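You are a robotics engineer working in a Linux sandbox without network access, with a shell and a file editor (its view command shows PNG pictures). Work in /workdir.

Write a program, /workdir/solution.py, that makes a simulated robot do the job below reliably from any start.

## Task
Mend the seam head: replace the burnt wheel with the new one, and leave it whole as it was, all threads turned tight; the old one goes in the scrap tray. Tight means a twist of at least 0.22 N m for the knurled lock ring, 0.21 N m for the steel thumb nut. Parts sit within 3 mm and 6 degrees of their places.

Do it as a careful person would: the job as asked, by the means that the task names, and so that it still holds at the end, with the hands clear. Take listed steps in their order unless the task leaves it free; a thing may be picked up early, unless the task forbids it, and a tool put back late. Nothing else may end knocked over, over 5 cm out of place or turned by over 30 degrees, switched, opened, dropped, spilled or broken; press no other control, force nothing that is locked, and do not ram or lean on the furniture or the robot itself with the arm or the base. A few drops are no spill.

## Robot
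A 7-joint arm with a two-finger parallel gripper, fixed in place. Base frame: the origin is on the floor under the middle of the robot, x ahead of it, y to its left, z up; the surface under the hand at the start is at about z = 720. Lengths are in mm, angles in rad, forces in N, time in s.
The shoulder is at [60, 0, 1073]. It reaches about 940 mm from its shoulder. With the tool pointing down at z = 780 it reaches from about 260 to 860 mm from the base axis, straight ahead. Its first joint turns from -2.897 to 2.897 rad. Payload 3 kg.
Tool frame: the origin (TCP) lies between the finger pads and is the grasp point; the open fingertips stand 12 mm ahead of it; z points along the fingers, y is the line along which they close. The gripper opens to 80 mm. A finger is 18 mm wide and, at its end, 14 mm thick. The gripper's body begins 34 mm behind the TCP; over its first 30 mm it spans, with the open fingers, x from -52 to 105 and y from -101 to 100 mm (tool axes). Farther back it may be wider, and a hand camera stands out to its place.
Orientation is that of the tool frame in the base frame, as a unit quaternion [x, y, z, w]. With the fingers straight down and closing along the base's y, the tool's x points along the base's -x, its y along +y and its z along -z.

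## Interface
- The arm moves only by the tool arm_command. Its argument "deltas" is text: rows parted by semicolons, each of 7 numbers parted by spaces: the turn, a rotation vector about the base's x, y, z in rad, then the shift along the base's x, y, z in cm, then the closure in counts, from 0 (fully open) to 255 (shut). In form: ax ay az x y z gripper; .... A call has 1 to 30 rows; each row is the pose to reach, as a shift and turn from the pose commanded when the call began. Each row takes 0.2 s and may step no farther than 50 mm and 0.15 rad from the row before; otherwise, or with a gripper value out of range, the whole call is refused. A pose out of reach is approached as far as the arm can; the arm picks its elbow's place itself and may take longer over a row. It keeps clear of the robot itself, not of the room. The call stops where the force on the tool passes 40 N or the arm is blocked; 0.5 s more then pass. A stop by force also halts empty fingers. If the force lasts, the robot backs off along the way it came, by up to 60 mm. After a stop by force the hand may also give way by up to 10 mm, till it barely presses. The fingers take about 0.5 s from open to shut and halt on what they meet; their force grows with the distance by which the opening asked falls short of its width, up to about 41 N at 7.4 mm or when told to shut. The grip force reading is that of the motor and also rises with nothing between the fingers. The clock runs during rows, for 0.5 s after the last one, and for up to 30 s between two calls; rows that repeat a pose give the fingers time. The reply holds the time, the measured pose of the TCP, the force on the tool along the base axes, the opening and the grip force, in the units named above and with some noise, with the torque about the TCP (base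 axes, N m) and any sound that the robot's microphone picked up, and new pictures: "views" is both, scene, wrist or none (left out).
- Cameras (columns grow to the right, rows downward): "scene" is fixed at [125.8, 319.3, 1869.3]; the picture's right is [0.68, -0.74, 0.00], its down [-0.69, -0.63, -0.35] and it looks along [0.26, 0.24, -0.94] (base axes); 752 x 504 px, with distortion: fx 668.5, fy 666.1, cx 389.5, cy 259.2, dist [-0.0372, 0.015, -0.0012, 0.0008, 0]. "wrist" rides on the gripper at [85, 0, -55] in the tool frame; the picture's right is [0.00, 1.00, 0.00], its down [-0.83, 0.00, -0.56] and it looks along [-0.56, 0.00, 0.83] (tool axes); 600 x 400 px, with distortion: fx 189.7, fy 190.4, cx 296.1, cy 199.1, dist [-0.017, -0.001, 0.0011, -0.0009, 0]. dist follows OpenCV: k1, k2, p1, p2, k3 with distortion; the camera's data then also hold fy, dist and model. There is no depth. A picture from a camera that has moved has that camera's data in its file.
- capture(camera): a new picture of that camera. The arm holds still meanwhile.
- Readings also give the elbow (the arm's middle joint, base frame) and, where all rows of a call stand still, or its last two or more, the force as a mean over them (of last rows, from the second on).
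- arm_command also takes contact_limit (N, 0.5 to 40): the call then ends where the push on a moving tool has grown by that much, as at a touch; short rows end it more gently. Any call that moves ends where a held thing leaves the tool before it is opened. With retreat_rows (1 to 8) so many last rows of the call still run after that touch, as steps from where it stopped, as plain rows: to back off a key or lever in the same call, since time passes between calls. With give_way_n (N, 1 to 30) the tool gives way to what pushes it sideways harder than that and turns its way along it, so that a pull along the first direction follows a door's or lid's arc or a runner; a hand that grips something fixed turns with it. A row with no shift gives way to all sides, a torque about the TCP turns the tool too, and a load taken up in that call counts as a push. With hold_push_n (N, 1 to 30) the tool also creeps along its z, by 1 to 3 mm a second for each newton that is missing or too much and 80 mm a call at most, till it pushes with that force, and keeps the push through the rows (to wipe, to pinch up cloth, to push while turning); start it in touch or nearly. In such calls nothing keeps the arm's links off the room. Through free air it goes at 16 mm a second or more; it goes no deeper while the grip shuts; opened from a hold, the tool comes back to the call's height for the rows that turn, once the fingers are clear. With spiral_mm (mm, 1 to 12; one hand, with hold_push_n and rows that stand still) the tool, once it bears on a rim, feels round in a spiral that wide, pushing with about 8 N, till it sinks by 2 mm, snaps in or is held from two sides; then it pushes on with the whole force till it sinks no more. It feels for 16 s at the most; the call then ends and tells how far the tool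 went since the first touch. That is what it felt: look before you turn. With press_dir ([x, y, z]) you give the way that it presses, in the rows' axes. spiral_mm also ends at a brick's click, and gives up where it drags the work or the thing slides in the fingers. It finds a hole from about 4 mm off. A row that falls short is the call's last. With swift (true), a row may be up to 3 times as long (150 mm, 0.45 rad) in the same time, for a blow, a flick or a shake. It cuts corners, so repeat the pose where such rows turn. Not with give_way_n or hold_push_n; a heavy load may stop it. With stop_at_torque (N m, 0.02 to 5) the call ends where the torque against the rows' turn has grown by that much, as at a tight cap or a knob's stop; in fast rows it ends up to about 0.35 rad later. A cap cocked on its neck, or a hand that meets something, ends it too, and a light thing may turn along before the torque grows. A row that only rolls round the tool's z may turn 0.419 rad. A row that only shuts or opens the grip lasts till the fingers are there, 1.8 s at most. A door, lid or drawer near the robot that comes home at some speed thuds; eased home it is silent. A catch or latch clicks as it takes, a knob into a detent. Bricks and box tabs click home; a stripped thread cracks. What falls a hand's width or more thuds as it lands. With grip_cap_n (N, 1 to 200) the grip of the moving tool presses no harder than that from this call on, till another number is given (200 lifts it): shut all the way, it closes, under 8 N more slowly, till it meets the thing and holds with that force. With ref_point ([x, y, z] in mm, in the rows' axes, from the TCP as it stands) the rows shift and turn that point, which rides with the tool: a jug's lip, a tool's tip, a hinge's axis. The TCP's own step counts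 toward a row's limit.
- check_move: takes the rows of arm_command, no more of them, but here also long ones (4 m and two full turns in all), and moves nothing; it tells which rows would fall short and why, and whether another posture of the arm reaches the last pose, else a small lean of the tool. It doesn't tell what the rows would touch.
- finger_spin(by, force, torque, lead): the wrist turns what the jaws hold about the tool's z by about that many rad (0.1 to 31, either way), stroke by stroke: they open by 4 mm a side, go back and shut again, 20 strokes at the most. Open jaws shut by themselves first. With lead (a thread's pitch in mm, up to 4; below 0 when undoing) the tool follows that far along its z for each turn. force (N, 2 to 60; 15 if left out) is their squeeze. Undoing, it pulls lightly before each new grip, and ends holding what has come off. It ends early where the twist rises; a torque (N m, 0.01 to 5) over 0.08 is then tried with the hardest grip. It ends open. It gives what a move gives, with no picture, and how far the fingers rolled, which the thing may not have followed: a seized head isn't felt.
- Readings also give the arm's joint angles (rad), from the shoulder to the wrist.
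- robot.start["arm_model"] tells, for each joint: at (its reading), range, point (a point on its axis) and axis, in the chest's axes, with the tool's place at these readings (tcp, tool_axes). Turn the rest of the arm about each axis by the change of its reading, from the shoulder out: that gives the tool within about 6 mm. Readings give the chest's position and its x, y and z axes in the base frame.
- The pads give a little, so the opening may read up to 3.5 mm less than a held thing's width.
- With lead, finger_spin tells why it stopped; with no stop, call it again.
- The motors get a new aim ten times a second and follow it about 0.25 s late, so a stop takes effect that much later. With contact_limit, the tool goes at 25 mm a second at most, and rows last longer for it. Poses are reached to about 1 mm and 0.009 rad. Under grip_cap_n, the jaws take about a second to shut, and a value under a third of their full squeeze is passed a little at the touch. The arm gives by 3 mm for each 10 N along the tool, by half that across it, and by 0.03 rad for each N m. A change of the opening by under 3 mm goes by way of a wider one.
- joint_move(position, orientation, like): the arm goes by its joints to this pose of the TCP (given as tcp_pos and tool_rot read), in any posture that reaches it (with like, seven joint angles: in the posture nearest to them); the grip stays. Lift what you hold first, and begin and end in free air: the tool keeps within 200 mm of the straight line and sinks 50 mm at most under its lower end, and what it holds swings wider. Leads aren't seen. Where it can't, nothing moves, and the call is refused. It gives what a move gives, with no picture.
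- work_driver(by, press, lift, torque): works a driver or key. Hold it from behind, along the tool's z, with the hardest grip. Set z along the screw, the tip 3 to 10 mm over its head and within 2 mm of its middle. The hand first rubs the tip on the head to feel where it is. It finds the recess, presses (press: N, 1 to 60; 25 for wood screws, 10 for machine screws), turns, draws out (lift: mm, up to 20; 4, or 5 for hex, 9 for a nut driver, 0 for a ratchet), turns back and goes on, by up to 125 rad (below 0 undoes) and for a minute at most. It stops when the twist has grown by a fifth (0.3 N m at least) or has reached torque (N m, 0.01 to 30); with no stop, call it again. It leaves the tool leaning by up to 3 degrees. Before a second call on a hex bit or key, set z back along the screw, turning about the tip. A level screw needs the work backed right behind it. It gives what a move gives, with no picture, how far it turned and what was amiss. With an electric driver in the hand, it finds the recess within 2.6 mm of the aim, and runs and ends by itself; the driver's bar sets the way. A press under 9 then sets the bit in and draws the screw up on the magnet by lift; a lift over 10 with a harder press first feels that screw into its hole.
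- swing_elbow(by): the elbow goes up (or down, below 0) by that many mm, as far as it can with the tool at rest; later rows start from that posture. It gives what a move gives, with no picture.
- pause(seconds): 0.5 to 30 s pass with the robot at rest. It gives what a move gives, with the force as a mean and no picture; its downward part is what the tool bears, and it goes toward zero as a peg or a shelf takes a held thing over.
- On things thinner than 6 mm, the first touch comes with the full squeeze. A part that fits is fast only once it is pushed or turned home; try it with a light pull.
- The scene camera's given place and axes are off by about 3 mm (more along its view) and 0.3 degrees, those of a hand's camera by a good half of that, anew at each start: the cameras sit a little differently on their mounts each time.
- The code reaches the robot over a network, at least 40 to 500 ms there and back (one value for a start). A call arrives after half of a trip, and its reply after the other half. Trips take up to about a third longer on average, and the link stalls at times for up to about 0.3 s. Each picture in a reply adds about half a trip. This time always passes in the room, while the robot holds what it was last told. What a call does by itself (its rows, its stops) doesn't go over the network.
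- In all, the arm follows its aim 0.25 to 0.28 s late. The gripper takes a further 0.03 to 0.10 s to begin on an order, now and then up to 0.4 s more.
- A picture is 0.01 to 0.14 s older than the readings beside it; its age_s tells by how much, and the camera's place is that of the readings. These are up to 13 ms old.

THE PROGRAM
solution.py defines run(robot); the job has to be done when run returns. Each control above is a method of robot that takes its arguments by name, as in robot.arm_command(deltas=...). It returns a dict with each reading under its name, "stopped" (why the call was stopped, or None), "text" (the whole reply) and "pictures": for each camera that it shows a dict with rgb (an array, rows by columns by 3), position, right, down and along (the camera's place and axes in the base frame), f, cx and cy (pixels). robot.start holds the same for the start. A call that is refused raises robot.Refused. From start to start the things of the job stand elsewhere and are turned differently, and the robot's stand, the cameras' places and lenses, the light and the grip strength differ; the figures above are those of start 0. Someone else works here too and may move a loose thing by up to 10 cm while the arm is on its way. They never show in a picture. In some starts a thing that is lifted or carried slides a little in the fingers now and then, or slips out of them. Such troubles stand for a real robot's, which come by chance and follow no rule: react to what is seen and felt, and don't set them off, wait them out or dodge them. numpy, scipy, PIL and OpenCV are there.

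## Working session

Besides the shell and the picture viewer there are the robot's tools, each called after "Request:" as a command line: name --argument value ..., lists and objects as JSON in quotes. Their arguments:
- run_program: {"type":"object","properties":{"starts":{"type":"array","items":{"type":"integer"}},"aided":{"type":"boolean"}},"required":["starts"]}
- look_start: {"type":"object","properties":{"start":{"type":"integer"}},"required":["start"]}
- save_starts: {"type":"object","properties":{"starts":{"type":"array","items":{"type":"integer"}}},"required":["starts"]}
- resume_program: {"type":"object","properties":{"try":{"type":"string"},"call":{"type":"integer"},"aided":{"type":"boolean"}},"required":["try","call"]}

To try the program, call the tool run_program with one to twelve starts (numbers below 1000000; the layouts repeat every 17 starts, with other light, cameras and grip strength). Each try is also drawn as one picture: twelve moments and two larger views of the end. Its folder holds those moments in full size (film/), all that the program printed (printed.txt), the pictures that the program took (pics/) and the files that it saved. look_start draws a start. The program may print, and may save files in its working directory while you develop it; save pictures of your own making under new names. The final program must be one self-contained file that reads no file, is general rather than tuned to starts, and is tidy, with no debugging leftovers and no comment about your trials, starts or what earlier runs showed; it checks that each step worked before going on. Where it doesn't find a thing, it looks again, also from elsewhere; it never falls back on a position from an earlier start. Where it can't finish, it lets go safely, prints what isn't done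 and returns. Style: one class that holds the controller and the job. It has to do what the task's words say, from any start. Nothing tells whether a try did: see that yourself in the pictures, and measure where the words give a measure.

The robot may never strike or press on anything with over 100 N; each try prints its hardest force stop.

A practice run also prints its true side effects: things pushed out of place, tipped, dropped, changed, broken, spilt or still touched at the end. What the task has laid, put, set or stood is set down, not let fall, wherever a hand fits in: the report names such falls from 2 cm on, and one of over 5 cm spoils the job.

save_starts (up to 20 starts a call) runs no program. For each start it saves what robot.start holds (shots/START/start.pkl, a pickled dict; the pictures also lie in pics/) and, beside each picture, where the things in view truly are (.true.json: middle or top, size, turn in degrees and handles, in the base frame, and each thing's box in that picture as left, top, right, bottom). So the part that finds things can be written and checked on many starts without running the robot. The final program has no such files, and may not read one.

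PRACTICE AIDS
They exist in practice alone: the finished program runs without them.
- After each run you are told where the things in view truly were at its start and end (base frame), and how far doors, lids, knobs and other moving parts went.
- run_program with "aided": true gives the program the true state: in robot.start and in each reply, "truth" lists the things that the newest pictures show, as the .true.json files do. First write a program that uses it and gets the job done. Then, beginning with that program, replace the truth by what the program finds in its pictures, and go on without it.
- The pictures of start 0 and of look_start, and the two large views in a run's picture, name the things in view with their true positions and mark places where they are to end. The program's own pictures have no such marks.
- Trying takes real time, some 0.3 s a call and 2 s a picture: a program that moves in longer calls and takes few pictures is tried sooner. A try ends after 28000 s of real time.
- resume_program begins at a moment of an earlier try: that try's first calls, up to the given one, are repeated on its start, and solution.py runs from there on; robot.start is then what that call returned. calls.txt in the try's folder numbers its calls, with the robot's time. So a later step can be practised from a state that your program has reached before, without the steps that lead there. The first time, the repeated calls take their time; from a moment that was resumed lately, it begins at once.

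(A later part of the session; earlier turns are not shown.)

```bash
cd /workdir && ls && wc -l core.py && sed -n 1,420p core.py
```

```text
base.py
core.py
dev
devwrap.py
exp1.py
exp2.py
lg
meas.py
mk.py
mont.py
pics
runs
s1.py
s2.py
s3.py
shots
solution.py
start0
1256 core.py
"""Replaces the burnt wheel of a seam welder head and builds the head up again.

Lengths are in mm and angles in rad, in the base frame. A thing's pose is (x, y, z of its foot,
yaw). A stance of the tool is (x, y, z, yaw, lean), the lean being about the fingers' closing line.
The head's own axes point away from the robot, along the bridge, and up from the table.
"""
from contextlib import suppress
from operator import itemgetter
from types import SimpleNamespace

import cv2
import numpy as np
from numpy.linalg import norm
from scipy import ndimage
from scipy.optimize import least_squares
from scipy.spatial.transform import Rotation

DEG = np.pi / 180
RISE, TURN = np.eye(5)[2:4]
LEAN = 45 * DEG     # keeps the palm off the spindle while the fingers reach down along it
LEANS = np.array([-25, 0, 25, 50]) * DEG    # what the table leaves room for
POST = 85           # from the spindle to each post
PALM = 34           # from the TCP back to the palm
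CLEAR = 220         # height of the TCP at which a held part passes over the head
LOW = 70            # and that at which it passes over what lies on the table
OPEN = 80
TIGHT = 0.36        # N m aimed at, well over what either thread needs
SNUG = 0.27         # N m that will do where the fingers can give no more
ROLL = 0.38         # the longest row that turns about the tool's axis alone
TRIES = 6
CELL = 5
MAP_REACH = 600

# Hue (shifted so that red doesn't wrap), saturation and value: lowest and highest.
COLOURS = {
    'yellow': ((38, 110, 50), (54, 255, 255)),
    'red': ((8, 125, 35), (25, 255, 255)),
    'copper': ((24, 25, 40), (52, 255, 255)),
    'brass': ((28, 25, 35), (58, 255, 255)),
    'brown': ((0, 25, 0), (42, 210, 150)),
    'steel': ((0, 0, 45), (180, 75, 255)),
    'black': ((0, 0, 0), (180, 110, 130)),
}

# half, radius, height: the footprint, a rectangle widened all round, and how tall it stands.
# rims (radius, z, y) and frames (half x, half y, z): the edges that show from above.
# body (radius, from z, to z), waist: the cylinders that make a round part, and the height to grip it at.
# seat, pin: heights of the foot when fitted and of the tip of the pin that it goes over.
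# roll, lean, step: the tool's attitude for fitting it, and the turns of the grasp that serve as well.
# hold, gap, width: the TCP's height over the foot, the opening to come down with, and that when held.
# pitch, thread: the lead and the length of its thread.
KINDS = {
    'nut': dict(colour='steel', radius=15, height=18, rims=[(14.85, 18, 0), (4.7, 18, 0)],
                body=[(8, 0, 7), (15, 7, 18)], waist=12.5, reversible=False, seat=159, pin=172,
                roll=67.5 * DEG, step=45 * DEG, hold=17.5, gap=42, width=(25, 31.5), pitch=1.25, thread=7.3),
    'bridge': dict(colour='yellow', half=(15, 100), height=12, frames=[(15, 100, 12)],
                   rims=[(6.7, 12, 0), (4.8, 12, POST), (4.8, 12, -POST)], seat=147, pin=172,
                   roll=90 * DEG, step=180 * DEG, hold=14.5, gap=46, width=(26, 32)),
    'swivel': dict(colour='brass', radius=17, height=24, rims=[(13.85, 24, 0), (7, 24, 0)],
                   body=[(14, 0, 24), (17, 7, 17)], waist=12, seat=122, pin=162,
                   roll=90 * DEG, hold=16, gap=48, width=(26, 36)),
    'ring': dict(colour='black', radius=22, height=15, rims=[(21.9, 15, 0), (9.2, 15, 0)],
                 body=[(22, 0, 15)], waist=7.5, seat=103, pin=162,
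                 roll=112.5 * DEG, step=45 * DEG, hold=19, gap=54, width=(37.5, 45.5), pitch=1.5, thread=9),
    'washer': dict(colour='red', radius=20, height=9, rims=[(19.9, 9, 0), (9.2, 9, 0)],
                   body=[(20, 0, 9)], waist=4.5, seat=94, pin=162,
                   lean=LEAN, step=45 * DEG, hold=15.8, gap=50, width=(34, 42)),
    'flange': dict(colour='steel', radius=26, height=12, rims=[(25.9, 12, 0), (9.3, 12, 0)],
                   body=[(26, 0, 12)], waist=6, seat=82, pin=162,
                   lean=LEAN, step=45 * DEG, hold=16, gap=64, width=(47, 54)),
    'wheel': dict(colour='copper', radius=44.5, height=22, rims=[(44.5, 6.5, 0), (22.9, 22, 0)],
                  frames=[(10.3, 10.3, 22)], body=[(44.5, 0, 8), (23, 8, 22)], waist=17, reversible=False,
                  seat=60, pin=162, lean=LEAN, step=90 * DEG, hold=24.5, gap=58, width=(42, 48)),
    'tray': dict(colour='red', half=(75, 65), height=25, frames=[(75, 65, 25)]),
}
PLAIN = dict(half=(0, 0), radius=0, rims=[], frames=[], reversible=True, roll=180 * DEG, lean=0, step=15 * DEG,
             gap=OPEN, thread=0)
TRAY_FLOOR = 4
PLATE = (55, 110, 13)   # half sizes and height of the head's base plate
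SHANK = 20              # length of the square on the spindle that the wheel sits on

score_of = itemgetter(-1)


def attitude(stance):
    return Rotation.from_euler('ZY', stance[3:]) * Rotation.from_quat([0, 1, 0, 0])


def upright(stance):
    return np.append(stance[:4], 0)


def fold(angle, period=2 * np.pi):
    """The angle less the nearest whole number of periods."""
    return (angle + period / 2) % period - period / 2


def placed(points, pose):
    """Points given in a thing's own axes, in the base frame."""
    return np.asarray(points) @ Rotation.from_euler('z', pose[3]).as_matrix().T + pose[:3]


def lattice(*ticks):
    return np.stack(np.meshgrid(*ticks, indexing='ij'), -1)


def circle(radius, z, y=0.0, x=0.0):
    """Edge points, each paired with one a little farther along the edge."""
    angles = np.linspace(0, 2 * np.pi, int(np.clip(3 * radius, 16, 64)), endpoint=False)[:, None] + [0, 0.01]
    return np.stack([x + radius * np.cos(angles), y + radius * np.sin(angles), np.full_like(angles, z)], -1)


def rectangle(half_x, half_y, z):
    """Edge points, each paired with one a little farther along the edge."""
    corners = np.array([[half_x, half_y, z], [-half_x, half_y, z], [-half_x, -half_y, z], [half_x, -half_y, z]])
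    sides = []
    for start, end in zip(corners, np.roll(corners, -1, 0)):
        shares = np.linspace(0.1, 0.9, int(np.clip(norm(end - start) / 5, 8, 32)))[:, None] + [0, 0.001]
        sides.append(start + shares[..., None] * (end - start))
    return np.concatenate(sides)


def edges_of(thing, pose):
    """The edges of a thing that show from above. Points on a round thing's rims don't turn with it."""
    rims = [placed(circle(*rim), pose * [1, 1, 1, not thing.radius]) for rim in thing.rims]
    return np.concatenate(rims + [placed(rectangle(*frame), pose) for frame in thing.frames])


def contour(part, axis, sight):
    """The edges of a round part that show from a direction, about its waist, with its axis as given."""
    slant = np.clip(axis @ sight / norm(sight), -1, 1)
    pieces = [circle(radius, z) for radius, *ends in part.body for z in ends]
    if not part.frames:
        pieces += [circle(part.rims[1][0], z) for z in (0, part.height)]
    pieces += [lattice([0], [-radius, radius], np.arange(low + 1, high, 2)).reshape(-1, 1, 3) + [[0, 0, 0], [0, 0, 0.1]]
               for radius, low, high in part.body if abs(slant) < 0.9]
    pairs = np.concatenate(pieces)
    rays = pairs[:, :1] + np.arange(1, 2 * part.radius)[:, None] * [np.sqrt(1 - slant ** 2), 0, slant]
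    hidden = np.any([(norm(rays[..., :2], axis=2) < radius - 0.1) & (rays[..., 2] > low) & (rays[..., 2] < high)
                     for radius, low, high in part.body], (0, 2))
    across = np.cross(axis, sight + 1e-6)
    across /= norm(across)
    return (pairs[~hidden] - [0, 0, part.waist]) @ np.array([np.cross(across, axis), across, axis])


def resting_height(part, tilt):
    """How high the waist of a round part lies over its lowest point."""
    return max(radius * abs(np.sin(tilt)) + (part.waist - z) * np.cos(tilt)
               for radius, *ends in part.body for z in ends)


def block_distance(points, pose, half, radius, height):
    """Distance of points from an upright block with rounded corners; below zero inside it."""
    local = (points - pose[:3]) @ Rotation.from_euler('z', pose[3]).as_matrix()
    over = np.abs(local[..., :2]) - half
    aside = norm(np.maximum(over, 0), axis=-1) + np.minimum(over.max(-1), 0) - radius
    above = local[..., 2] - height
    return np.hypot(np.maximum(aside, 0), np.maximum(above, 0)) + np.minimum(np.maximum(aside, above), 0)


def block_corners(pose, half, radius, height):
    corners = lattice([-half[0], half[0]], [-half[1], half[1]], [0, height]).reshape(-1, 1, 3)
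    return placed(corners + circle(radius, 0)[:, 0], pose).reshape(-1, 3)


def hand_points(gap):
    """Points on the fingers, palm, camera and wrist, in tool axes."""
    sides = np.array([-1, 1])
    across = np.linspace(-101, 101, 15)
    pieces = [lattice([-9, 9], sides * (gap / 2 + 14), [12, -8]), lattice([-10, 10], sides * (gap / 2 + 26), [-25]),
              lattice([-18, 0, 18], across, [-PALM]), lattice([-30, 30], across, [-50, -95]),
              lattice([-52], np.linspace(-45, 45, 7), [-45, -70, -95]),
              lattice(np.linspace(55, 110, 5), [-24, -8, 8, 24], [-46, -85])]
    pieces += [circle(58, z)[::4, 0] for z in (-110, -160, -210, -260)]
    return np.concatenate([piece.reshape(-1, 3) for piece in pieces])


def coloured(rgb, colour):
    hsv = cv2.cvtColor(rgb, cv2.COLOR_RGB2HSV)
    hsv[..., 0] = (hsv[..., 0] + 20) % 180
    return (cv2.inRange(hsv, *COLOURS[colour]) > 0).astype(np.float32)


def local_mean(values, seen, kernel, weights=1):
    """The mean under a kernel, of what is seen; it fades where most of the kernel is hidden."""
    def spread(image, pattern):
        return cv2.filter2D(image.astype(np.float32), -1, pattern.astype(np.float32), borderType=cv2.BORDER_CONSTANT)
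    return spread(values * seen, kernel * weights) / np.maximum(spread(seen, kernel), 0.6 * kernel.sum())


def grain(rgb):
    """How clearly an edge runs through each pixel (0 to 1), with twice the angle of its normal."""
    smooth = cv2.GaussianBlur(np.sqrt(rgb.astype(np.float32)), (0, 0), 0.8)
    slope = np.gradient(smooth, axis=0) + 1j * np.gradient(smooth, axis=1)
    return (slope ** 2).sum(2) / ((np.abs(slope) ** 2).sum(2) + 0.03)


def nearest_edges(rgb, pixels, normals, reach):
    """For each pixel the edge that lies near it along its normal, and how clear that is (0 to 1)."""
    ticks = np.arange(-reach - 2, reach + 2.01, 0.25)
    spots = (pixels[:, None] + ticks[:, None] * normals[:, None]).astype(np.float32)
    profiles = cv2.remap(rgb.astype(np.float32), spots, None, cv2.INTER_CUBIC, borderMode=cv2.BORDER_REPLICATE)
    slopes = 4 * norm(ndimage.gaussian_filter1d(profiles, 2.5, axis=1, order=1), axis=2)
    peaks = (slopes > np.roll(slopes, 1, 1)) & (slopes >= np.roll(slopes, -1, 1)) & (np.abs(ticks) <= reach)
    best = (np.sqrt(slopes) * peaks * np.exp(-(ticks / reach) ** 2)).argmax(1).clip(1, len(ticks) - 2)
    before, top, after = (slopes[np.arange(len(best)), best + k] for k in (-1, 0, 1))
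    shifts = ticks[best] + np.clip((before - after) / np.minimum(before - 2 * top + after, -1e-6), -1, 1) / 8
    return pixels + shifts[:, None] * normals, np.clip((top - 3) / 12, 0, 1) * peaks.any(1)


class SeamHeadRepair:
    """The controller and the job.

    InterruptedError breaks off one attempt at moving a part; RuntimeError ends the job.
    """

    def __init__(self, robot):
        self.robot = robot
        self.troubles = (RuntimeError, InterruptedError, robot.Refused)
        self.now = robot.start
        self.shoulder = np.array(robot.start['arm_model']['point'][0][:2])
        self.gap = OPEN
        self.held = self.grip = None
        self.mount = np.zeros(6)
        self.head = self.room = self.table_tint = None
        self.read_tool(self.bearing(self.now['tcp_pos']) + 45 * DEG)
        self.sync()
        self.stack = [self.thing('clamp flange', 'flange'), self.thing('fibre washer', 'washer'),
                      self.thing('knurled lock ring', 'ring'), self.thing('water swivel', 'swivel'),
                      self.thing('bearing bridge', 'bridge'), self.thing('left thumb nut', 'nut', side=POST),
                      self.thing('right thumb nut', 'nut', side=-POST)]
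        self.bridge = self.stack[4]
        self.burnt = self.thing('burnt wheel', 'wheel', colour='brown')
        self.wheel = self.thing('new wheel', 'wheel')
        self.tray = self.thing('scrap tray', 'tray')
        self.things = [*self.stack, self.burnt, self.wheel, self.tray]
        self.steps = [(part, self.park, 'take off') for part in (*self.stack[::-1], self.burnt)]
        self.steps += [(self.burnt, self.scrap, 'scrap')]
        self.steps += [(part, self.fit, 'fit') for part in (self.wheel, *self.stack)]

    @staticmethod
    def thing(name, kind, side=0, **changes):
        return SimpleNamespace(**{**PLAIN, **KINDS[kind], **changes}, name=name, kind=kind, side=side,
                               pose=None, on_pin=False, astray=False, doubted=False, lowest=-np.inf, tried_yaws=[])

    # ---- moving ----

    def bearing(self, place):
        return np.arctan2(place[1] - self.shoulder[1], place[0] - self.shoulder[0])

    def read_tool(self, near_yaw):
        self.tool_rot = Rotation.from_quat(self.now['tool_rot'])
        yaw, lean, _ = (self.tool_rot * attitude(np.zeros(5)).inv()).as_euler('ZYX')
        self.tool = np.array([*self.now['tcp_pos'], near_yaw + fold(yaw - near_yaw), lean])

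    def sync(self):
        """Counts the next rows from where the tool truly is."""
        self.aim, self.aim_rot = self.tool, self.tool_rot

    def rows_text(self, rows):
        lines = []
        for stance, gap in rows:
            span = stance - self.aim
            turn = (attitude(stance) * self.aim_rot.inv()).as_rotvec()
            if turn[2] * span[3] < -1:
                turn *= 1 - 2 * np.pi / norm(turn)
            numbers = [*turn, *span[:3] / 10]
            lines.append(' '.join(f'{n:.5f}' for n in numbers) + f' {round(255 * (1 - gap / OPEN))}')
        return '; '.join(lines)

    def send(self, rows, **options):
        """Runs rows of (stance, gap) and tells whether they all ran."""
        (last, self.gap), height = rows[-1], self.aim[2]
        self.now = self.robot.arm_command(deltas=self.rows_text(rows), **options)
        self.read_tool((self.aim[3] + last[3]) / 2)
        whole = not self.now['stopped'] and 'out of reach' not in self.now['text']
        if whole and 'hold_push_n' not in options:
            self.aim, self.aim_rot = last, attitude(last)
        else:
            self.sync()
        if self.held and self.now['gripper_width'] < self.held.width[0] - 3:
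            part = self.held
            part.pose, part.on_pin, part.astray, self.held = self.held_pose(), False, True, None
            raise InterruptedError(f'the {part.name} slipped out')
        if 'leant on' in self.now['text'] and last[2] < height:
            raise InterruptedError('the arm touched something')
        return whole

    @staticmethod
    def path(start, goal, gap, stride=45, swing=0.13):
        span = goal - start
        count = int(np.ceil(max(norm(span[:3]) / stride, norm(span[3:]) / swing, 1)))
        return [(start + span * k / count, gap) for k in range(1, count + 1)]

    def follow(self, rows, **options):
        return all(self.send(rows[k:k + 30], **options) for k in range(0, len(rows), 30))

    def move(self, goal, stride=45, **options):
        return self.follow(self.path(self.aim, goal, self.gap, stride), **options)

    def roll(self, goal, gap, then=()):
        """Opens to a gap and turns about the upright tool's axis."""
        start = np.array([*goal[:3], self.aim[3], 0])
        return self.follow([(self.aim, gap), (start, gap), *self.path(start, goal, gap, swing=ROLL), *then])

    def jaws(self, gap):
        if gap != self.gap or gap and abs(gap - self.now['gripper_width']) > 3:
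            self.send([(self.aim, gap)])

    def in_reach(self, *stances):
        """Whether the arm can pass through the stances, and lean a little more at the last."""
        stances += (stances[-1] * [1, 1, 1, 1, 1.08],)
        try:
            reply = self.robot.check_move(deltas=self.rows_text([(stance, self.gap) for stance in stances]))
        except self.robot.Refused:
            return False
        return 'fall short' not in reply['text']

    def aloft(self, stance):
        return stance + max(self.head[2] + CLEAR - stance[2], 0) * RISE

    def route(self, goal):
        """Stances that lead over everything to above the goal, such that the goal is then in reach.

        The wrist has most room to lean outward if it leans sideways first.
        """
        def ways_up(stance):
            sideways = np.array([*stance[:3], self.bearing(stance) + 90 * DEG, stance[4]])
            return [[upright(stance)]] + [[sideways, upright(sideways)]] * int(stance[4] > 0.1)

        start, end = self.aloft(self.aim), self.aloft(goal)
        routes = [[end]] if min(start[4], end[4]) > 0.1 else []
        routes += [[*up, *down[::-1], end] for down in ways_up(end)[::-1] for up in ways_up(start)]
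        return next((stances for stances in routes if self.in_reach(start, *stances, goal)), None)

    def unwind(self):
        """Brings a twisted arm back to a plain posture, by its joints; tells whether it did."""
        if np.abs(self.now['joint angles'])[[2, 4]].max() < 0.4:
            return False
        plain = np.array([*placed([-150, 0, CLEAR + 150], self.head), self.parking_yaw(), 0])
        self.rise()
        self.move(np.append(plain[:3], self.aim[3:]))
        self.now = self.robot.joint_move(position=plain[:3].tolist(), orientation=attitude(plain).as_quat().tolist(),
                                         like=[float(self.bearing(plain)), 0.1, 0, 2, 0, 1.1, -1.5])
        self.read_tool(plain[3])
        self.sync()
        return True

    def best_in_reach(self, options):
        """Of pairs of merit and stance, the best stance that the arm can get to."""
        ranked = sorted(options, key=lambda option: -option[0])[:30]

        def first():
            return next((stance for _, stance in ranked if self.route(stance)), None)

        found = first()
        return first() if found is None and ranked and self.unwind() else found

    def raise_elbow(self):
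        """Brings the elbow back up where it has sunk far out to one side."""
        elbow = np.array(self.now['elbow'])
        aside = norm(elbow[:2] - self.shoulder) * np.sin(self.bearing(elbow) - self.bearing(self.tool))
        if abs(aside) > 200 and abs(self.aim[4]) < 0.1:
            self.now = self.robot.swing_elbow(by=250)
            self.read_tool(self.aim[3])
            self.sync()

    def rise(self):
        goal = self.aloft(self.aim)
        if goal[2] > self.aim[2] + 3 and not any(self.move(goal, stride=25) for _ in range(3)):
            raise RuntimeError('the hand is stuck')

    def safe_height(self, stance):
        """The height from which upward the hand and its load are well clear of everything."""
        load = edges_of(self.held, self.held_pose())[:, 0]
        load[:, 2] = self.held_pose()[2]
        heights = self.head[2] + np.arange(CLEAR, LOW - 1, -10)
        room = self.hand_clearance(self.held, stance, np.outer(heights - stance[2], RISE[:3]),
                                   self.tool_rot.inv().apply(load - self.tool[:3]))
        return heights[np.cumprod(room[1:] > 18).sum()]

    def skim(self, hover, goal):
        """Carries the held part gently to above the goal, no higher than need be; tells whether the arm could."""
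        stances = np.array([self.aim] + [stance for stance, _ in self.path(self.aim, hover, 0, 16, 0.08)])
        stances[:, 2] = ndimage.maximum_filter1d([self.safe_height(stance) for stance in stances], 5)
        legs = zip([self.aim, *stances], [*stances, hover])
        return (self.in_reach(*stances[::4], goal)
                and self.follow([row for start, end in legs for row in self.path(start, end, self.gap, 25)]))

    def travel(self, goal, above=0):
        """Goes up, across and down to so far above the goal."""
        hover = goal + above * RISE
        if self.held and self.skim(hover, goal):
            return
        self.rise()
        self.raise_elbow()
        stances = self.route(goal) or self.unwind() and self.route(goal)
        if not stances:
            raise InterruptedError('a place was out of reach')
        if hover[2] >= stances[-1][2]:
            stances.pop()
        for stance in [*stances, hover]:
            if np.abs(stance - self.aim).max() > 0.01 and not self.move(stance):
                raise InterruptedError('the arm was stopped on its way')

    def lower(self, goal, stride=4, guided=False):
        """Comes down by feel; tells whether it got there. A touch counts once it is felt twice.

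        Guided, the hand goes along with what pushes it aside.
        """
        limit = 5
        for touches in range(20):
            height = self.tool[2]
            if self.move(goal, stride=stride, contact_limit=limit):
                if self.tool[2] < goal[2] + 2.7:
                    return True
                self.move(self.tool)
            if touches and height - self.tool[2] < 0.6:
                break
            stride = 2
```

```bash
cd /workdir && sed -n 420,850p core.py
```

```text
            stride = 2
            if guided:
                goal = np.append(self.tool[:2] + 0.1 * np.array(self.now['contact_force'][:2]), goal[2:])
                limit = 8 if self.tool[2] > goal[2] + 8 else 5
        return False

    # ---- seeing ----

    def look(self, camera='wrist'):
        return self.prepare(self.robot.capture(camera=camera)['pictures'][camera], camera)

    def prepare(self, picture, camera):
        """Adds to a picture the mask of what the hand leaves in view."""
        picture = dict(picture, wrist=camera == 'wrist', rgb=np.ascontiguousarray(picture['rgb'], np.uint8))
        picture['clear'] = np.pad(np.ones(np.array(picture['rgb'].shape[:2]) - 6, np.uint8), 3)
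        if picture['wrist']:
            inner = self.now['gripper_width'] / 2 - 1
            for side in (-1, 1):
                tip = lattice([-10, 10], side * np.array([inner, inner + 16]), [13, -10])
                root = lattice([-11, 11], side * np.array([inner + 4, inner + 28]), [-25, -40])
                self.blot(picture, self.tool_rot.apply(np.reshape([tip, root], (-1, 3))) + self.tool[:3])
            brim = self.project(picture, self.tool_rot.apply([18, 0, 2 - PALM]) + self.tool[:3])
            picture['clear'][int(brim[1]):] = 0
        return picture

    def blot(self, picture, points):
        cv2.fillConvexPoly(picture['clear'], cv2.convexHull(self.project(picture, points).astype(np.int32)), 0)

    def project(self, picture, points, mount=None):
        local = (points - np.array(picture['position'])) @ np.array([picture[k] for k in ('right', 'down', 'along')]).T
        if picture['wrist']:
            mount = self.mount if mount is None else mount
            local = (local - mount[:3]) @ Rotation.from_rotvec(mount[3:]).as_matrix()
        depth = np.maximum(local[..., 2], norm(local[..., :2], axis=-1) / 2.5 + 1e-6)
        x, y = local[..., 0] / depth, local[..., 1] / depth
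        k1, k2, p1, p2, k3 = picture.get('dist', np.zeros(5))
        r2 = x * x + y * y
        gain = 1 + r2 * (k1 + r2 * (k2 + r2 * k3))
        column = picture['f'] * (x * gain + 2 * p1 * x * y + p2 * (r2 + 2 * x * x)) + picture['cx']
        row = picture.get('fy', picture['f']) * (y * gain + 2 * p2 * x * y + p1 * (r2 + 2 * y * y)) + picture['cy']
        return np.stack([column, row], -1)

    def plan_view(self, picture, centre, reach, step):
        """The picture laid on a level plane: the plane's points, their colours and which are seen."""
        ticks = np.arange(-reach, reach + step / 2, step)
        points = lattice(ticks, ticks, [0])[:, :, 0] + centre[:3]
        pixels = self.project(picture, points).astype(np.float32)
        return (points, cv2.remap(picture['rgb'], pixels, None, cv2.INTER_LINEAR),
                cv2.remap(picture['clear'], pixels, None, cv2.INTER_NEAREST))

    def match_round(self, picture, thing, near, reach):
        """Rates the places round about by the thing's two rims and its colour between them."""
        step = 1.0 if reach < 200 else 1.5
        (outer, *_), (inner, *_) = thing.rims
        ticks = np.arange(-int(outer / step) - 2, int(outer / step) + 3) * step
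        offsets = ticks[:, None] + 1j * ticks
        distance, doubled = np.abs(offsets), 2 * np.angle(offsets)
        score = 0
        for (radius, z, _), share in zip(thing.rims[::-1], (0.3, 0.7)):
            points, view, seen = self.plan_view(picture, near[:3] + [0, 0, z], reach + outer, step)
            edges = grain(view)
            band = np.clip(1 - np.abs(distance - radius) / step, 0, 1)
            score += share * (local_mean(edges.real, seen, band, np.cos(doubled))
                              + local_mean(edges.imag, seen, band, np.sin(doubled)))
        paint = local_mean(coloured(view, thing.colour), seen, (distance > inner + 1) & (distance < outer - 1))
        return points, score * np.clip(2 * paint, 0, 1), np.full(score.shape, near[3])

    def match_block(self, picture, thing, near, reach):
        """Rates the places round about by how well the thing's colour fills its top and no more."""
        step = 3
        size = norm(thing.half) + 15
        points, view, seen = self.plan_view(picture, near[:3] + [0, 0, thing.height], reach + size, step)
        paint = coloured(view, thing.colour)
        ticks = np.arange(-int(size / step), int(size / step) + 1) * step
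        yaws = near[3] + np.arange(-90, 90, 3) * DEG
        scores = []
        for yaw in yaws:
            outside = block_distance(lattice(ticks, ticks, [0])[:, :, 0], np.array([0, 0, 0, yaw]), thing.half, 0, 99)
            scores.append(local_mean(paint, seen, (outside < 0) & (outside > -20))
                          - 0.6 * local_mean(paint, seen, (outside > 0) & (outside < 12)))
        return points, np.max(scores, 0), yaws[np.argmax(scores, 0)]

    def spot(self, picture, thing, near, reach):
        """The likeliest pose of a thing within reach of a pose, and its score (up to 1)."""
        match = self.match_round if thing.radius else self.match_block
        points, scores, yaws = match(picture, thing, near, reach)
        allowed = norm(points[..., :2] - near[:2], axis=-1) <= reach
        for other in self.loose_things(but=thing):
            if 'tray' not in (thing.kind, other.kind):
                allowed &= block_distance(points, other.pose, other.half, 10, 99) > 0
        best = np.unravel_index(np.argmax(scores * allowed), scores.shape)
        pose = np.array([*points[best][:2], near[2], yaws[best]])
        return pose, scores[best] * allowed[best]

    def fit_edges(self, pictures, model, guess, spread, reaches, start=None):
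        """Fits values such that model(values), an outline and a camera mount, meets the pictures' edges.

        Also gives the share of the outline in view that then lies on an edge.
        """
        values = guess if start is None else start
        for reach in reaches:
            found, in_view = [], 0
            for picture in pictures:
                pixels = self.project(picture, *model(values))
                normals = (pixels[:, 1] - pixels[:, 0])[:, ::-1] * [-1, 1]
                normals /= norm(normals, axis=1, keepdims=True) + 1e-9
                edges, weights = nearest_edges(picture['rgb'], pixels[:, 0], normals, reach)
                seen = cv2.remap(picture['clear'], pixels.astype(np.float32), None, cv2.INTER_NEAREST)[:, 0]
                found.append((picture, edges, normals, weights * seen))
                in_view += int(seen.sum())
            weights = np.concatenate([entry[3] for entry in found])

            def misses(trial):
                outline, mount = model(trial)
                return np.concatenate([((self.project(picture, outline[:, 0], mount) - edges) * normals).sum(1)
                                       for picture, edges, normals, _ in found])

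            def costs(trial):
                scaled = misses(trial) / max(0.3, reach / 5)
                return np.append(0.5 * weights * np.sign(scaled) * np.sqrt(np.log1p(scaled ** 2)),
                                 (trial - guess) / spread)

            values = least_squares(costs, values, x_scale=spread, max_nfev=12).x
        return values, ((np.abs(misses(values)) < 1) & (weights > 0.1)).sum() / max(in_view, 1)

    def locate(self, picture, thing, near, reach):
        """Finds a resting thing in a picture and notes its pose; tells whether it was there."""
        pose, score = self.spot(picture, thing, near, reach)
        if score < (0.6 if thing.radius else 0.5):
            return False

        def fit(yaw):
            return self.fit_edges([picture], lambda v: (edges_of(thing, v), None), np.append(pose[:3], yaw),
                                  np.array([3, 3, 0.01, 0.3 if thing.frames else 1e-4]), (4, 2.5, 1.5))

        turns = np.arange(0, 90, 22.5) * DEG if thing is self.wheel else [0]
        thing.pose, _ = max((fit(pose[3] + turn) for turn in turns), key=score_of)
        return True

    def match_lying(self, pictures, part, near):
        """The score, waist and axis of the best fit of a round part that lies anyhow near a place."""
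        grains = [grain(picture['rgb']) * picture['clear'] for picture in pictures]

        def rate(axis, middle, shifts):
            scores = 0
            for picture, edges in zip(pictures, grains):
                pixels = self.project(picture, middle + contour(part, axis, picture['position'] - middle))
                normals = np.exp(-2j * np.angle((pixels[:, 1] - pixels[:, 0]) @ [1, -1j]))
                moves = self.project(picture, middle + shifts) - self.project(picture, middle)
                columns, rows = np.rint(pixels[:, :1] + moves).astype(int).T
                found = edges[rows.clip(0, edges.shape[0] - 1), columns.clip(0, edges.shape[1] - 1)]
                scores = scores + (found @ normals).real / len(normals) / len(pictures)
            afloat = (middle + shifts)[:, 2] - near[2] - resting_height(part, np.arccos(np.clip(axis[2], -1, 1)))
            scores *= (afloat > -2.5) & (afloat < 8)
            return scores.max(), middle + shifts[scores.argmax()], axis

        def refine(match):
            for step in (1, 1, 0.5, 0.5):
                _, middle, axis = match
                shifts = step * lattice(*[[-2, -1, 0, 1, 2]] * 3).reshape(-1, 3)
                axes = axis + 0.08 * step * np.vstack([np.zeros(3), np.eye(3), -np.eye(3)])
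                match = max((rate(trial / norm(trial), middle, shifts) for trial in axes), key=lambda m: m[0])
            return match

        ticks = np.arange(-15, 16, 1.5)
        spread = lattice(ticks, ticks, np.arange(-0.5, 6, 2)).reshape(-1, 3)
        matches = []
        for tilt in np.linspace(0, np.pi, 17)[:9 if part.reversible else None]:
            for turn in np.linspace(0, 2 * np.pi, int(30 * np.sin(tilt)) + 1, endpoint=False):
                axis = Rotation.from_euler('ZY', [turn, tilt]).apply([0, 0, 1])
                matches.append(rate(axis, near[:3] + [0, 0, resting_height(part, tilt)], spread))
        matches.sort(key=lambda m: -m[0])
        score, waist, axis = max(map(refine, matches[:12]), key=lambda m: m[0])
        paint = []
        for picture in pictures:
            outside = dict(picture, clear=np.ones_like(picture['clear']))
            self.blot(outside, waist + contour(part, axis, picture['position'] - waist)[:, 0])
            inside = outside['clear'] == 0
            paint.append(coloured(picture['rgb'], part.colour)[inside].sum() / max(inside.sum(), 1))
        return score * min(4 * np.mean(paint), 1), waist, axis

    def lookouts(self, near):
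        """Pictures of the table from one place after another."""
        facing = self.bearing(near)
        for forward, left, turn in ((-40, 0, 0), (-120, 0, 90), (-80, 180, 0), (-80, -180, 0), (-200, 0, 0)):
            place = placed([forward, left, 0], np.array([*near[:2], self.head[2] + CLEAR + 70, facing]))
            out = place[:2] - self.shoulder
            place[:2] = self.shoulder + out * np.clip(norm(out), 340, 700) / norm(out)
            try:
                self.travel(np.array([*place, self.bearing(place) + turn * DEG, 0]))
            except InterruptedError:
                continue
            yield self.past_load(self.look())
            yield self.look('scene')

    def past_load(self, picture):
        """The picture without what a held part hides."""
        picture = dict(picture, clear=picture['clear'].copy())
        if self.held:
            self.blot(picture, block_corners(self.held_pose(), self.held.half, self.held.radius + 2, self.held.height))
        return picture

    def search(self, thing):
        """Looks for a thing that isn't where it was."""
        near = self.head if thing.pose is None else np.array([*thing.pose[:2], self.head[2], thing.pose[3]])
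        if not any(self.locate(picture, thing, near, 450) for picture in self.lookouts(near)):
            raise RuntimeError(f'the {thing.name} is nowhere to be seen')

    def see_grip(self, picture):
        """Measures how the held part sits in the fingers; tells whether it was seen to sit fairly straight."""
        part, closing = self.held, self.tool_rot.apply([0, 1, 0])
        middle = np.array([0, 0, part.height / 2])

        def model(values):
            edges = edges_of(part, np.append(-middle, values[3]))
            return edges @ Rotation.from_rotvec(values[4] * closing).as_matrix().T + values[:3] + middle, None

        def fit(pose):
            guess = np.append(pose, self.tool[4] - self.grip.lean)
            return max((self.fit_edges([picture], model, guess, np.array([3, 3, 3, 0.05, play]), (7, 5, 3, 1.5))
                        for play in (0.015, 0.1)), key=score_of)

        values, share = fit(self.held_pose())
        if share < 0.7 and part.radius:
            found = [self.spot(picture, part, self.held_pose() - [0, 0, sunk, 0], 8) for sunk in (0, 3, 6, 9)]
            values, share = max((values, share), fit(max(found, key=score_of)[0]), key=score_of)
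        if share < 0.66 or abs(values[4]) > 10 * DEG:
            return False
        self.note_grip(values[:4], values[4] if part is self.bridge and abs(values[4]) > 0.01 else 0)
        self.grip.offset[1] /= 2
        return True

    # ---- the work place ----

    def find_bridge(self):
        """A first pose of the head, from the yellow of its bridge."""
        def sight(picture, near, reach):
            pose, score = self.spot(picture, self.bridge, near + [0, 0, self.bridge.seat, 0], reach)
            facing = self.bearing(pose)
            if score > 0.4:
                self.head = np.array([*pose[:2], near[2], facing + fold(pose[3] - facing, np.pi)])
            return score > 0.4

        facing = self.bearing(self.tool)
        ahead = self.head = np.append(placed([550, 0, 0], np.array([*self.shoulder, 720, facing])), facing)
        if not sight(self.prepare(self.robot.start['pictures']['scene'], 'scene'), ahead, 650):
            if not any(sight(picture, ahead, 650) for picture in self.lookouts(ahead)):
                raise RuntimeError('the seam head is nowhere to be seen')
        for picture in self.lookouts(self.head):
            if picture['wrist'] and sight(picture, self.head, 150):
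                return picture
        raise RuntimeError('the seam head is nowhere to be seen')

    def measure_head(self):
        """Fits the head's pose and the hand camera's mount to pictures from all sides."""
        outline = np.concatenate(
            [rectangle(15, 100, 159), rectangle(*PLATE), circle(6.7, 159)]
            + [circle(radius, 177, side) for radius in (14.9, 4.4) for side in (-POST, POST)]
            + [circle(4.7, 17.6, y, x) for x in (-43, 43) for y in (-98, 98)])
        pictures = [self.find_bridge()]
        over = np.append(self.head, 0) + (CLEAR + 10) * RISE
        self.travel(over)
        for turn in (-75, 0, 90, 180):
            stance = over + turn * DEG * TURN
            self.roll(stance, OPEN, then=[(stance, OPEN)] * 2)
            pictures.append(self.look())
        stance = np.array([*placed([-40, 0, CLEAR], self.head), stance[3], 25 * DEG])
        self.follow(self.path(self.aim, stance, OPEN) + [(stance, OPEN)] * 2)
        pictures.append(self.look())
        spread = np.array([15, 15, 15, 0.1, 2, 2, 3, 0.004, 0.004, 0.003])
        guesses = [np.array([*placed([ahead, aside, 0], self.head), self.head[3], *self.mount])
                   for ahead, aside in ((5, 0), (-2, 0), (12, 0), (5, 8), (5, -8))]
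        values, share = max((self.fit_edges(pictures, lambda v: (placed(outline, v), v[4:]), guess, spread,
                                            (10, 8, 5, 3, 2, 1.5)) for guess in guesses), key=score_of)
        if share < 0.5:
            raise RuntimeError('the seam head does not look as it should')
        self.head, self.mount = values[:4], values[4:]
        return pictures

    def survey(self):
        self.jaws(OPEN)
        pictures = self.measure_head() + [self.look('scene')]
        for part in (*self.stack, self.burnt):
            part.pose, part.on_pin = self.seat(part), True
        for thing in (self.wheel, self.tray):
            if not any(self.locate(picture, thing, self.head, 450) for picture in pictures):
                self.search(thing)
        self.map_room(pictures + [self.prepare(self.robot.start['pictures']['scene'], 'scene')])

    def bare_table(self, picture, centre, reach, step):
        """A level plane's points, which of them show the bare table, and which are seen at all."""
        points, view, seen = self.plan_view(picture, centre, reach, step)
        logs = np.log(cv2.GaussianBlur(view.astype(np.float32), (0, 0), 0.7) + 4)
        tint, seen = logs - logs.mean(2, keepdims=True), seen > 0
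        near = seen & (norm(points - centre[:3], axis=2) < 320)
        if self.table_tint is None:
            front = norm(points[..., :2] - self.shoulder, axis=2) < norm(centre[:2] - self.shoulder)
            self.table_tint = np.median(tint[near & front], 0)
        alike = near & (tint @ self.table_tint > 0.6 * self.table_tint @ self.table_tint)
        usual = np.median(tint[alike], 0) if alike.any() else self.table_tint
        return points, seen & (norm(tint - usual, axis=2) < 0.35 * norm(self.table_tint)), seen

    def map_room(self, pictures):
        """Maps how far each place is from ground that is neither bare table nor a known thing."""
        points, bare, _ = zip(*[self.bare_table(picture, self.head, MAP_REACH, CELL) for picture in pictures])
        unknown = ~ndimage.binary_opening(np.any(bare, 0)) & (self.known_distance(points[0]) > 12)
        unknown = ndimage.binary_opening(unknown, iterations=2)
        self.room = CELL * (ndimage.distance_transform_edt(~unknown) - ndimage.distance_transform_edt(unknown))

    def mark_blocked(self, place):
        ticks = np.arange(len(self.room)) * CELL - MAP_REACH
        self.room = np.minimum(self.room, norm(lattice(ticks, ticks) + self.head[:2] - place[:2], axis=2))

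    def room_at(self, points):
        cells = np.moveaxis(points[..., :2] - self.head[:2] + MAP_REACH, -1, 0) / CELL
        return ndimage.map_coordinates(self.room, cells, order=1, mode='nearest')

    def seat(self, part):
        return np.append(placed([0, part.side, part.seat], self.head), self.head[3])

    def known_things(self, but=None):
        return [thing for thing in self.things
                if not (thing.pose is None or thing.astray or thing is but or thing is self.held)]

    def loose_things(self, but):
        return [thing for thing in self.known_things(but) if not thing.on_pin]

    def blocks(self, but):
        """The head's plate, boss, spindle and posts, and the things, as upright blocks."""
        blocks = [(self.head, PLATE[:2], 0, 18), (self.head, (0, 0), 38, 60), (self.head, (0, 0), 13, 162)]
        blocks += [(np.append(placed([0, side, 0], self.head), 0), (0, 0), 9, 172) for side in (-POST, POST)]
        return blocks + [(thing.pose, thing.half, thing.radius, thing.height) for thing in self.known_things(but)]

    def known_distance(self, points, but=None):
        return np.min([block_distance(points, *block) for block in self.blocks(but)], 0)

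    def clearance(self, points, but):
        """Distance of points from all but one thing. What is unknown is taken to rise steeply."""
        unknown = self.room_at(points) + 0.4 * (points[..., 2] - self.head[2])
        return np.minimum(self.known_distance(points, but), unknown)

    def hand_clearance(self, part, stance, shifts=np.zeros(3), load=np.zeros((0, 3))):
        """The room round the hand, and round the forearm's end: a ball that bulges to the robot's left."""
        points = attitude(stance).apply(np.vstack([hand_points(part.gap), load])) + stance[:3]
        wrist = attitude(stance).apply([0, 0, -190]) + stance[:3]
        ball = placed([-60, 50, 0], np.append(wrist, self.bearing(self.head)))
        return np.minimum(self.clearance(points + shifts[..., None, :], part).min(-1),
                          self.known_distance(ball + shifts, part) - 90)

    # ---- taking and putting ----

    def grasp_stance(self, part, yaw, lean):
        """A leaning finger meets the part with its lower corner, which lies a little ahead of the TCP."""
        place = placed([2 * lean / LEAN, 0, part.hold], np.append(part.pose[:3], yaw))
        if part.on_pin:
            place[2] = max(place[2], part.lowest + 1 + min(0.6 * (part.pose - self.seat(part))[2], 2.2))
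        return np.array([*place, yaw, lean])

    def choose_grasp(self, part, deliver):
        """The grasp in reach with the most room, of those that serve for what is to be done with the part."""
        to_fit = deliver == self.fit
        liked = LEAN / 2 * (deliver == self.scrap)
        middle = self.bearing(part.pose) + 45 * DEG
        options = []
        for lean in [part.lean] if to_fit or not part.radius else [0, LEAN / 2, LEAN]:
            for turn in np.arange(0, 2 * np.pi - 0.01, 15 * DEG if part.radius and not to_fit else part.step):
                yaw = middle + fold(part.pose[3] + part.roll + turn - middle)
                stance = self.grasp_stance(part, yaw, lean)
                room = self.hand_clearance(part, stance)
                if abs(yaw - middle) < 145 * DEG and room > (8 if to_fit else -10):
                    options.append((self.grasp_merit(part, yaw, room) - 8 * abs(lean - liked), stance))
        return self.best_in_reach(options)

    def grasp_merit(self, part, yaw, room):
        failures = sum(abs(yaw - tried) < 20 * DEG for tried in part.tried_yaws)
        return min(room, 20) - 2 * abs(yaw - self.parking_yaw()) - 10 * failures

    def parking_yaw(self):
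        return self.head[3] + 90 * DEG

    def note_grip(self, pose, tilt=0.0):
        self.grip = SimpleNamespace(offset=self.tool_rot.inv().apply(pose[:3] - self.tool[:3]),
                                    turn=self.tool[3] - pose[3], lean=self.tool[4] - tilt)

    def held_pose(self):
        return np.append(self.tool[:3] + self.tool_rot.apply(self.grip.offset), self.tool[3] - self.grip.turn)

    def carrying_stance(self, place, yaw):
        """The stance near a yaw that stands the held part on a place, square to that yaw."""
        stance = np.array([*place[:3], yaw + fold(self.grip.turn - self.held.roll, self.held.step), self.grip.lean])
        stance[:3] -= attitude(stance).apply(self.grip.offset)
        return stance

    def grips(self, part):
        return part.width[0] < self.now['gripper_width'] < part.width[1]

    def close_on(self, part, stance):
        """Comes down round a part and shuts the fingers on it; tells whether they hold it."""
        self.jaws(part.gap)
        if not self.lower(stance):
            if self.tool[2] > stance[2] + 4:
                raise InterruptedError(f'the hand met something on its way down to the {part.name}')
            self.move(self.aim + 0.8 * RISE)
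        self.jaws(0)
        return self.grips(part)

    def feel_spindle(self, ring, stance):
        """Finds the height at which the palm meets the spindle; the fingers then barely reach the ring."""
        expected = self.head[2] + ring.pin - PALM
        stance = stance + (expected - stance[2]) * RISE
        if not self.lower(stance + 4 * RISE) or self.lower(stance - 4 * RISE, stride=1):
            raise InterruptedError('the tip of the spindle was not where it should be')
        ring.lowest = self.tool[2]
        self.move(self.aim + 3 * RISE)

    @staticmethod
    def lose(part, why):
        """Breaks off, and has the part looked for before the next attempt."""
        part.astray = True
        raise InterruptedError(f'the {part.name} {why}')

    def lift(self, part):
        """Lifts the gripped part off the table, or off its pin by feel."""
        self.note_grip(part.pose)
        self.grip.offset[1] = 0
        self.held, part.tried_yaws = part, []
        goal = self.aim + (self.head[2] + part.pin + 5 - part.pose[2] if part.on_pin else 10) * RISE
        if not any(self.move(goal, stride=5, contact_limit=20) for _ in range(4)):
            self.held = None
            self.lose(part, 'did not come up')
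        part.on_pin = False
```

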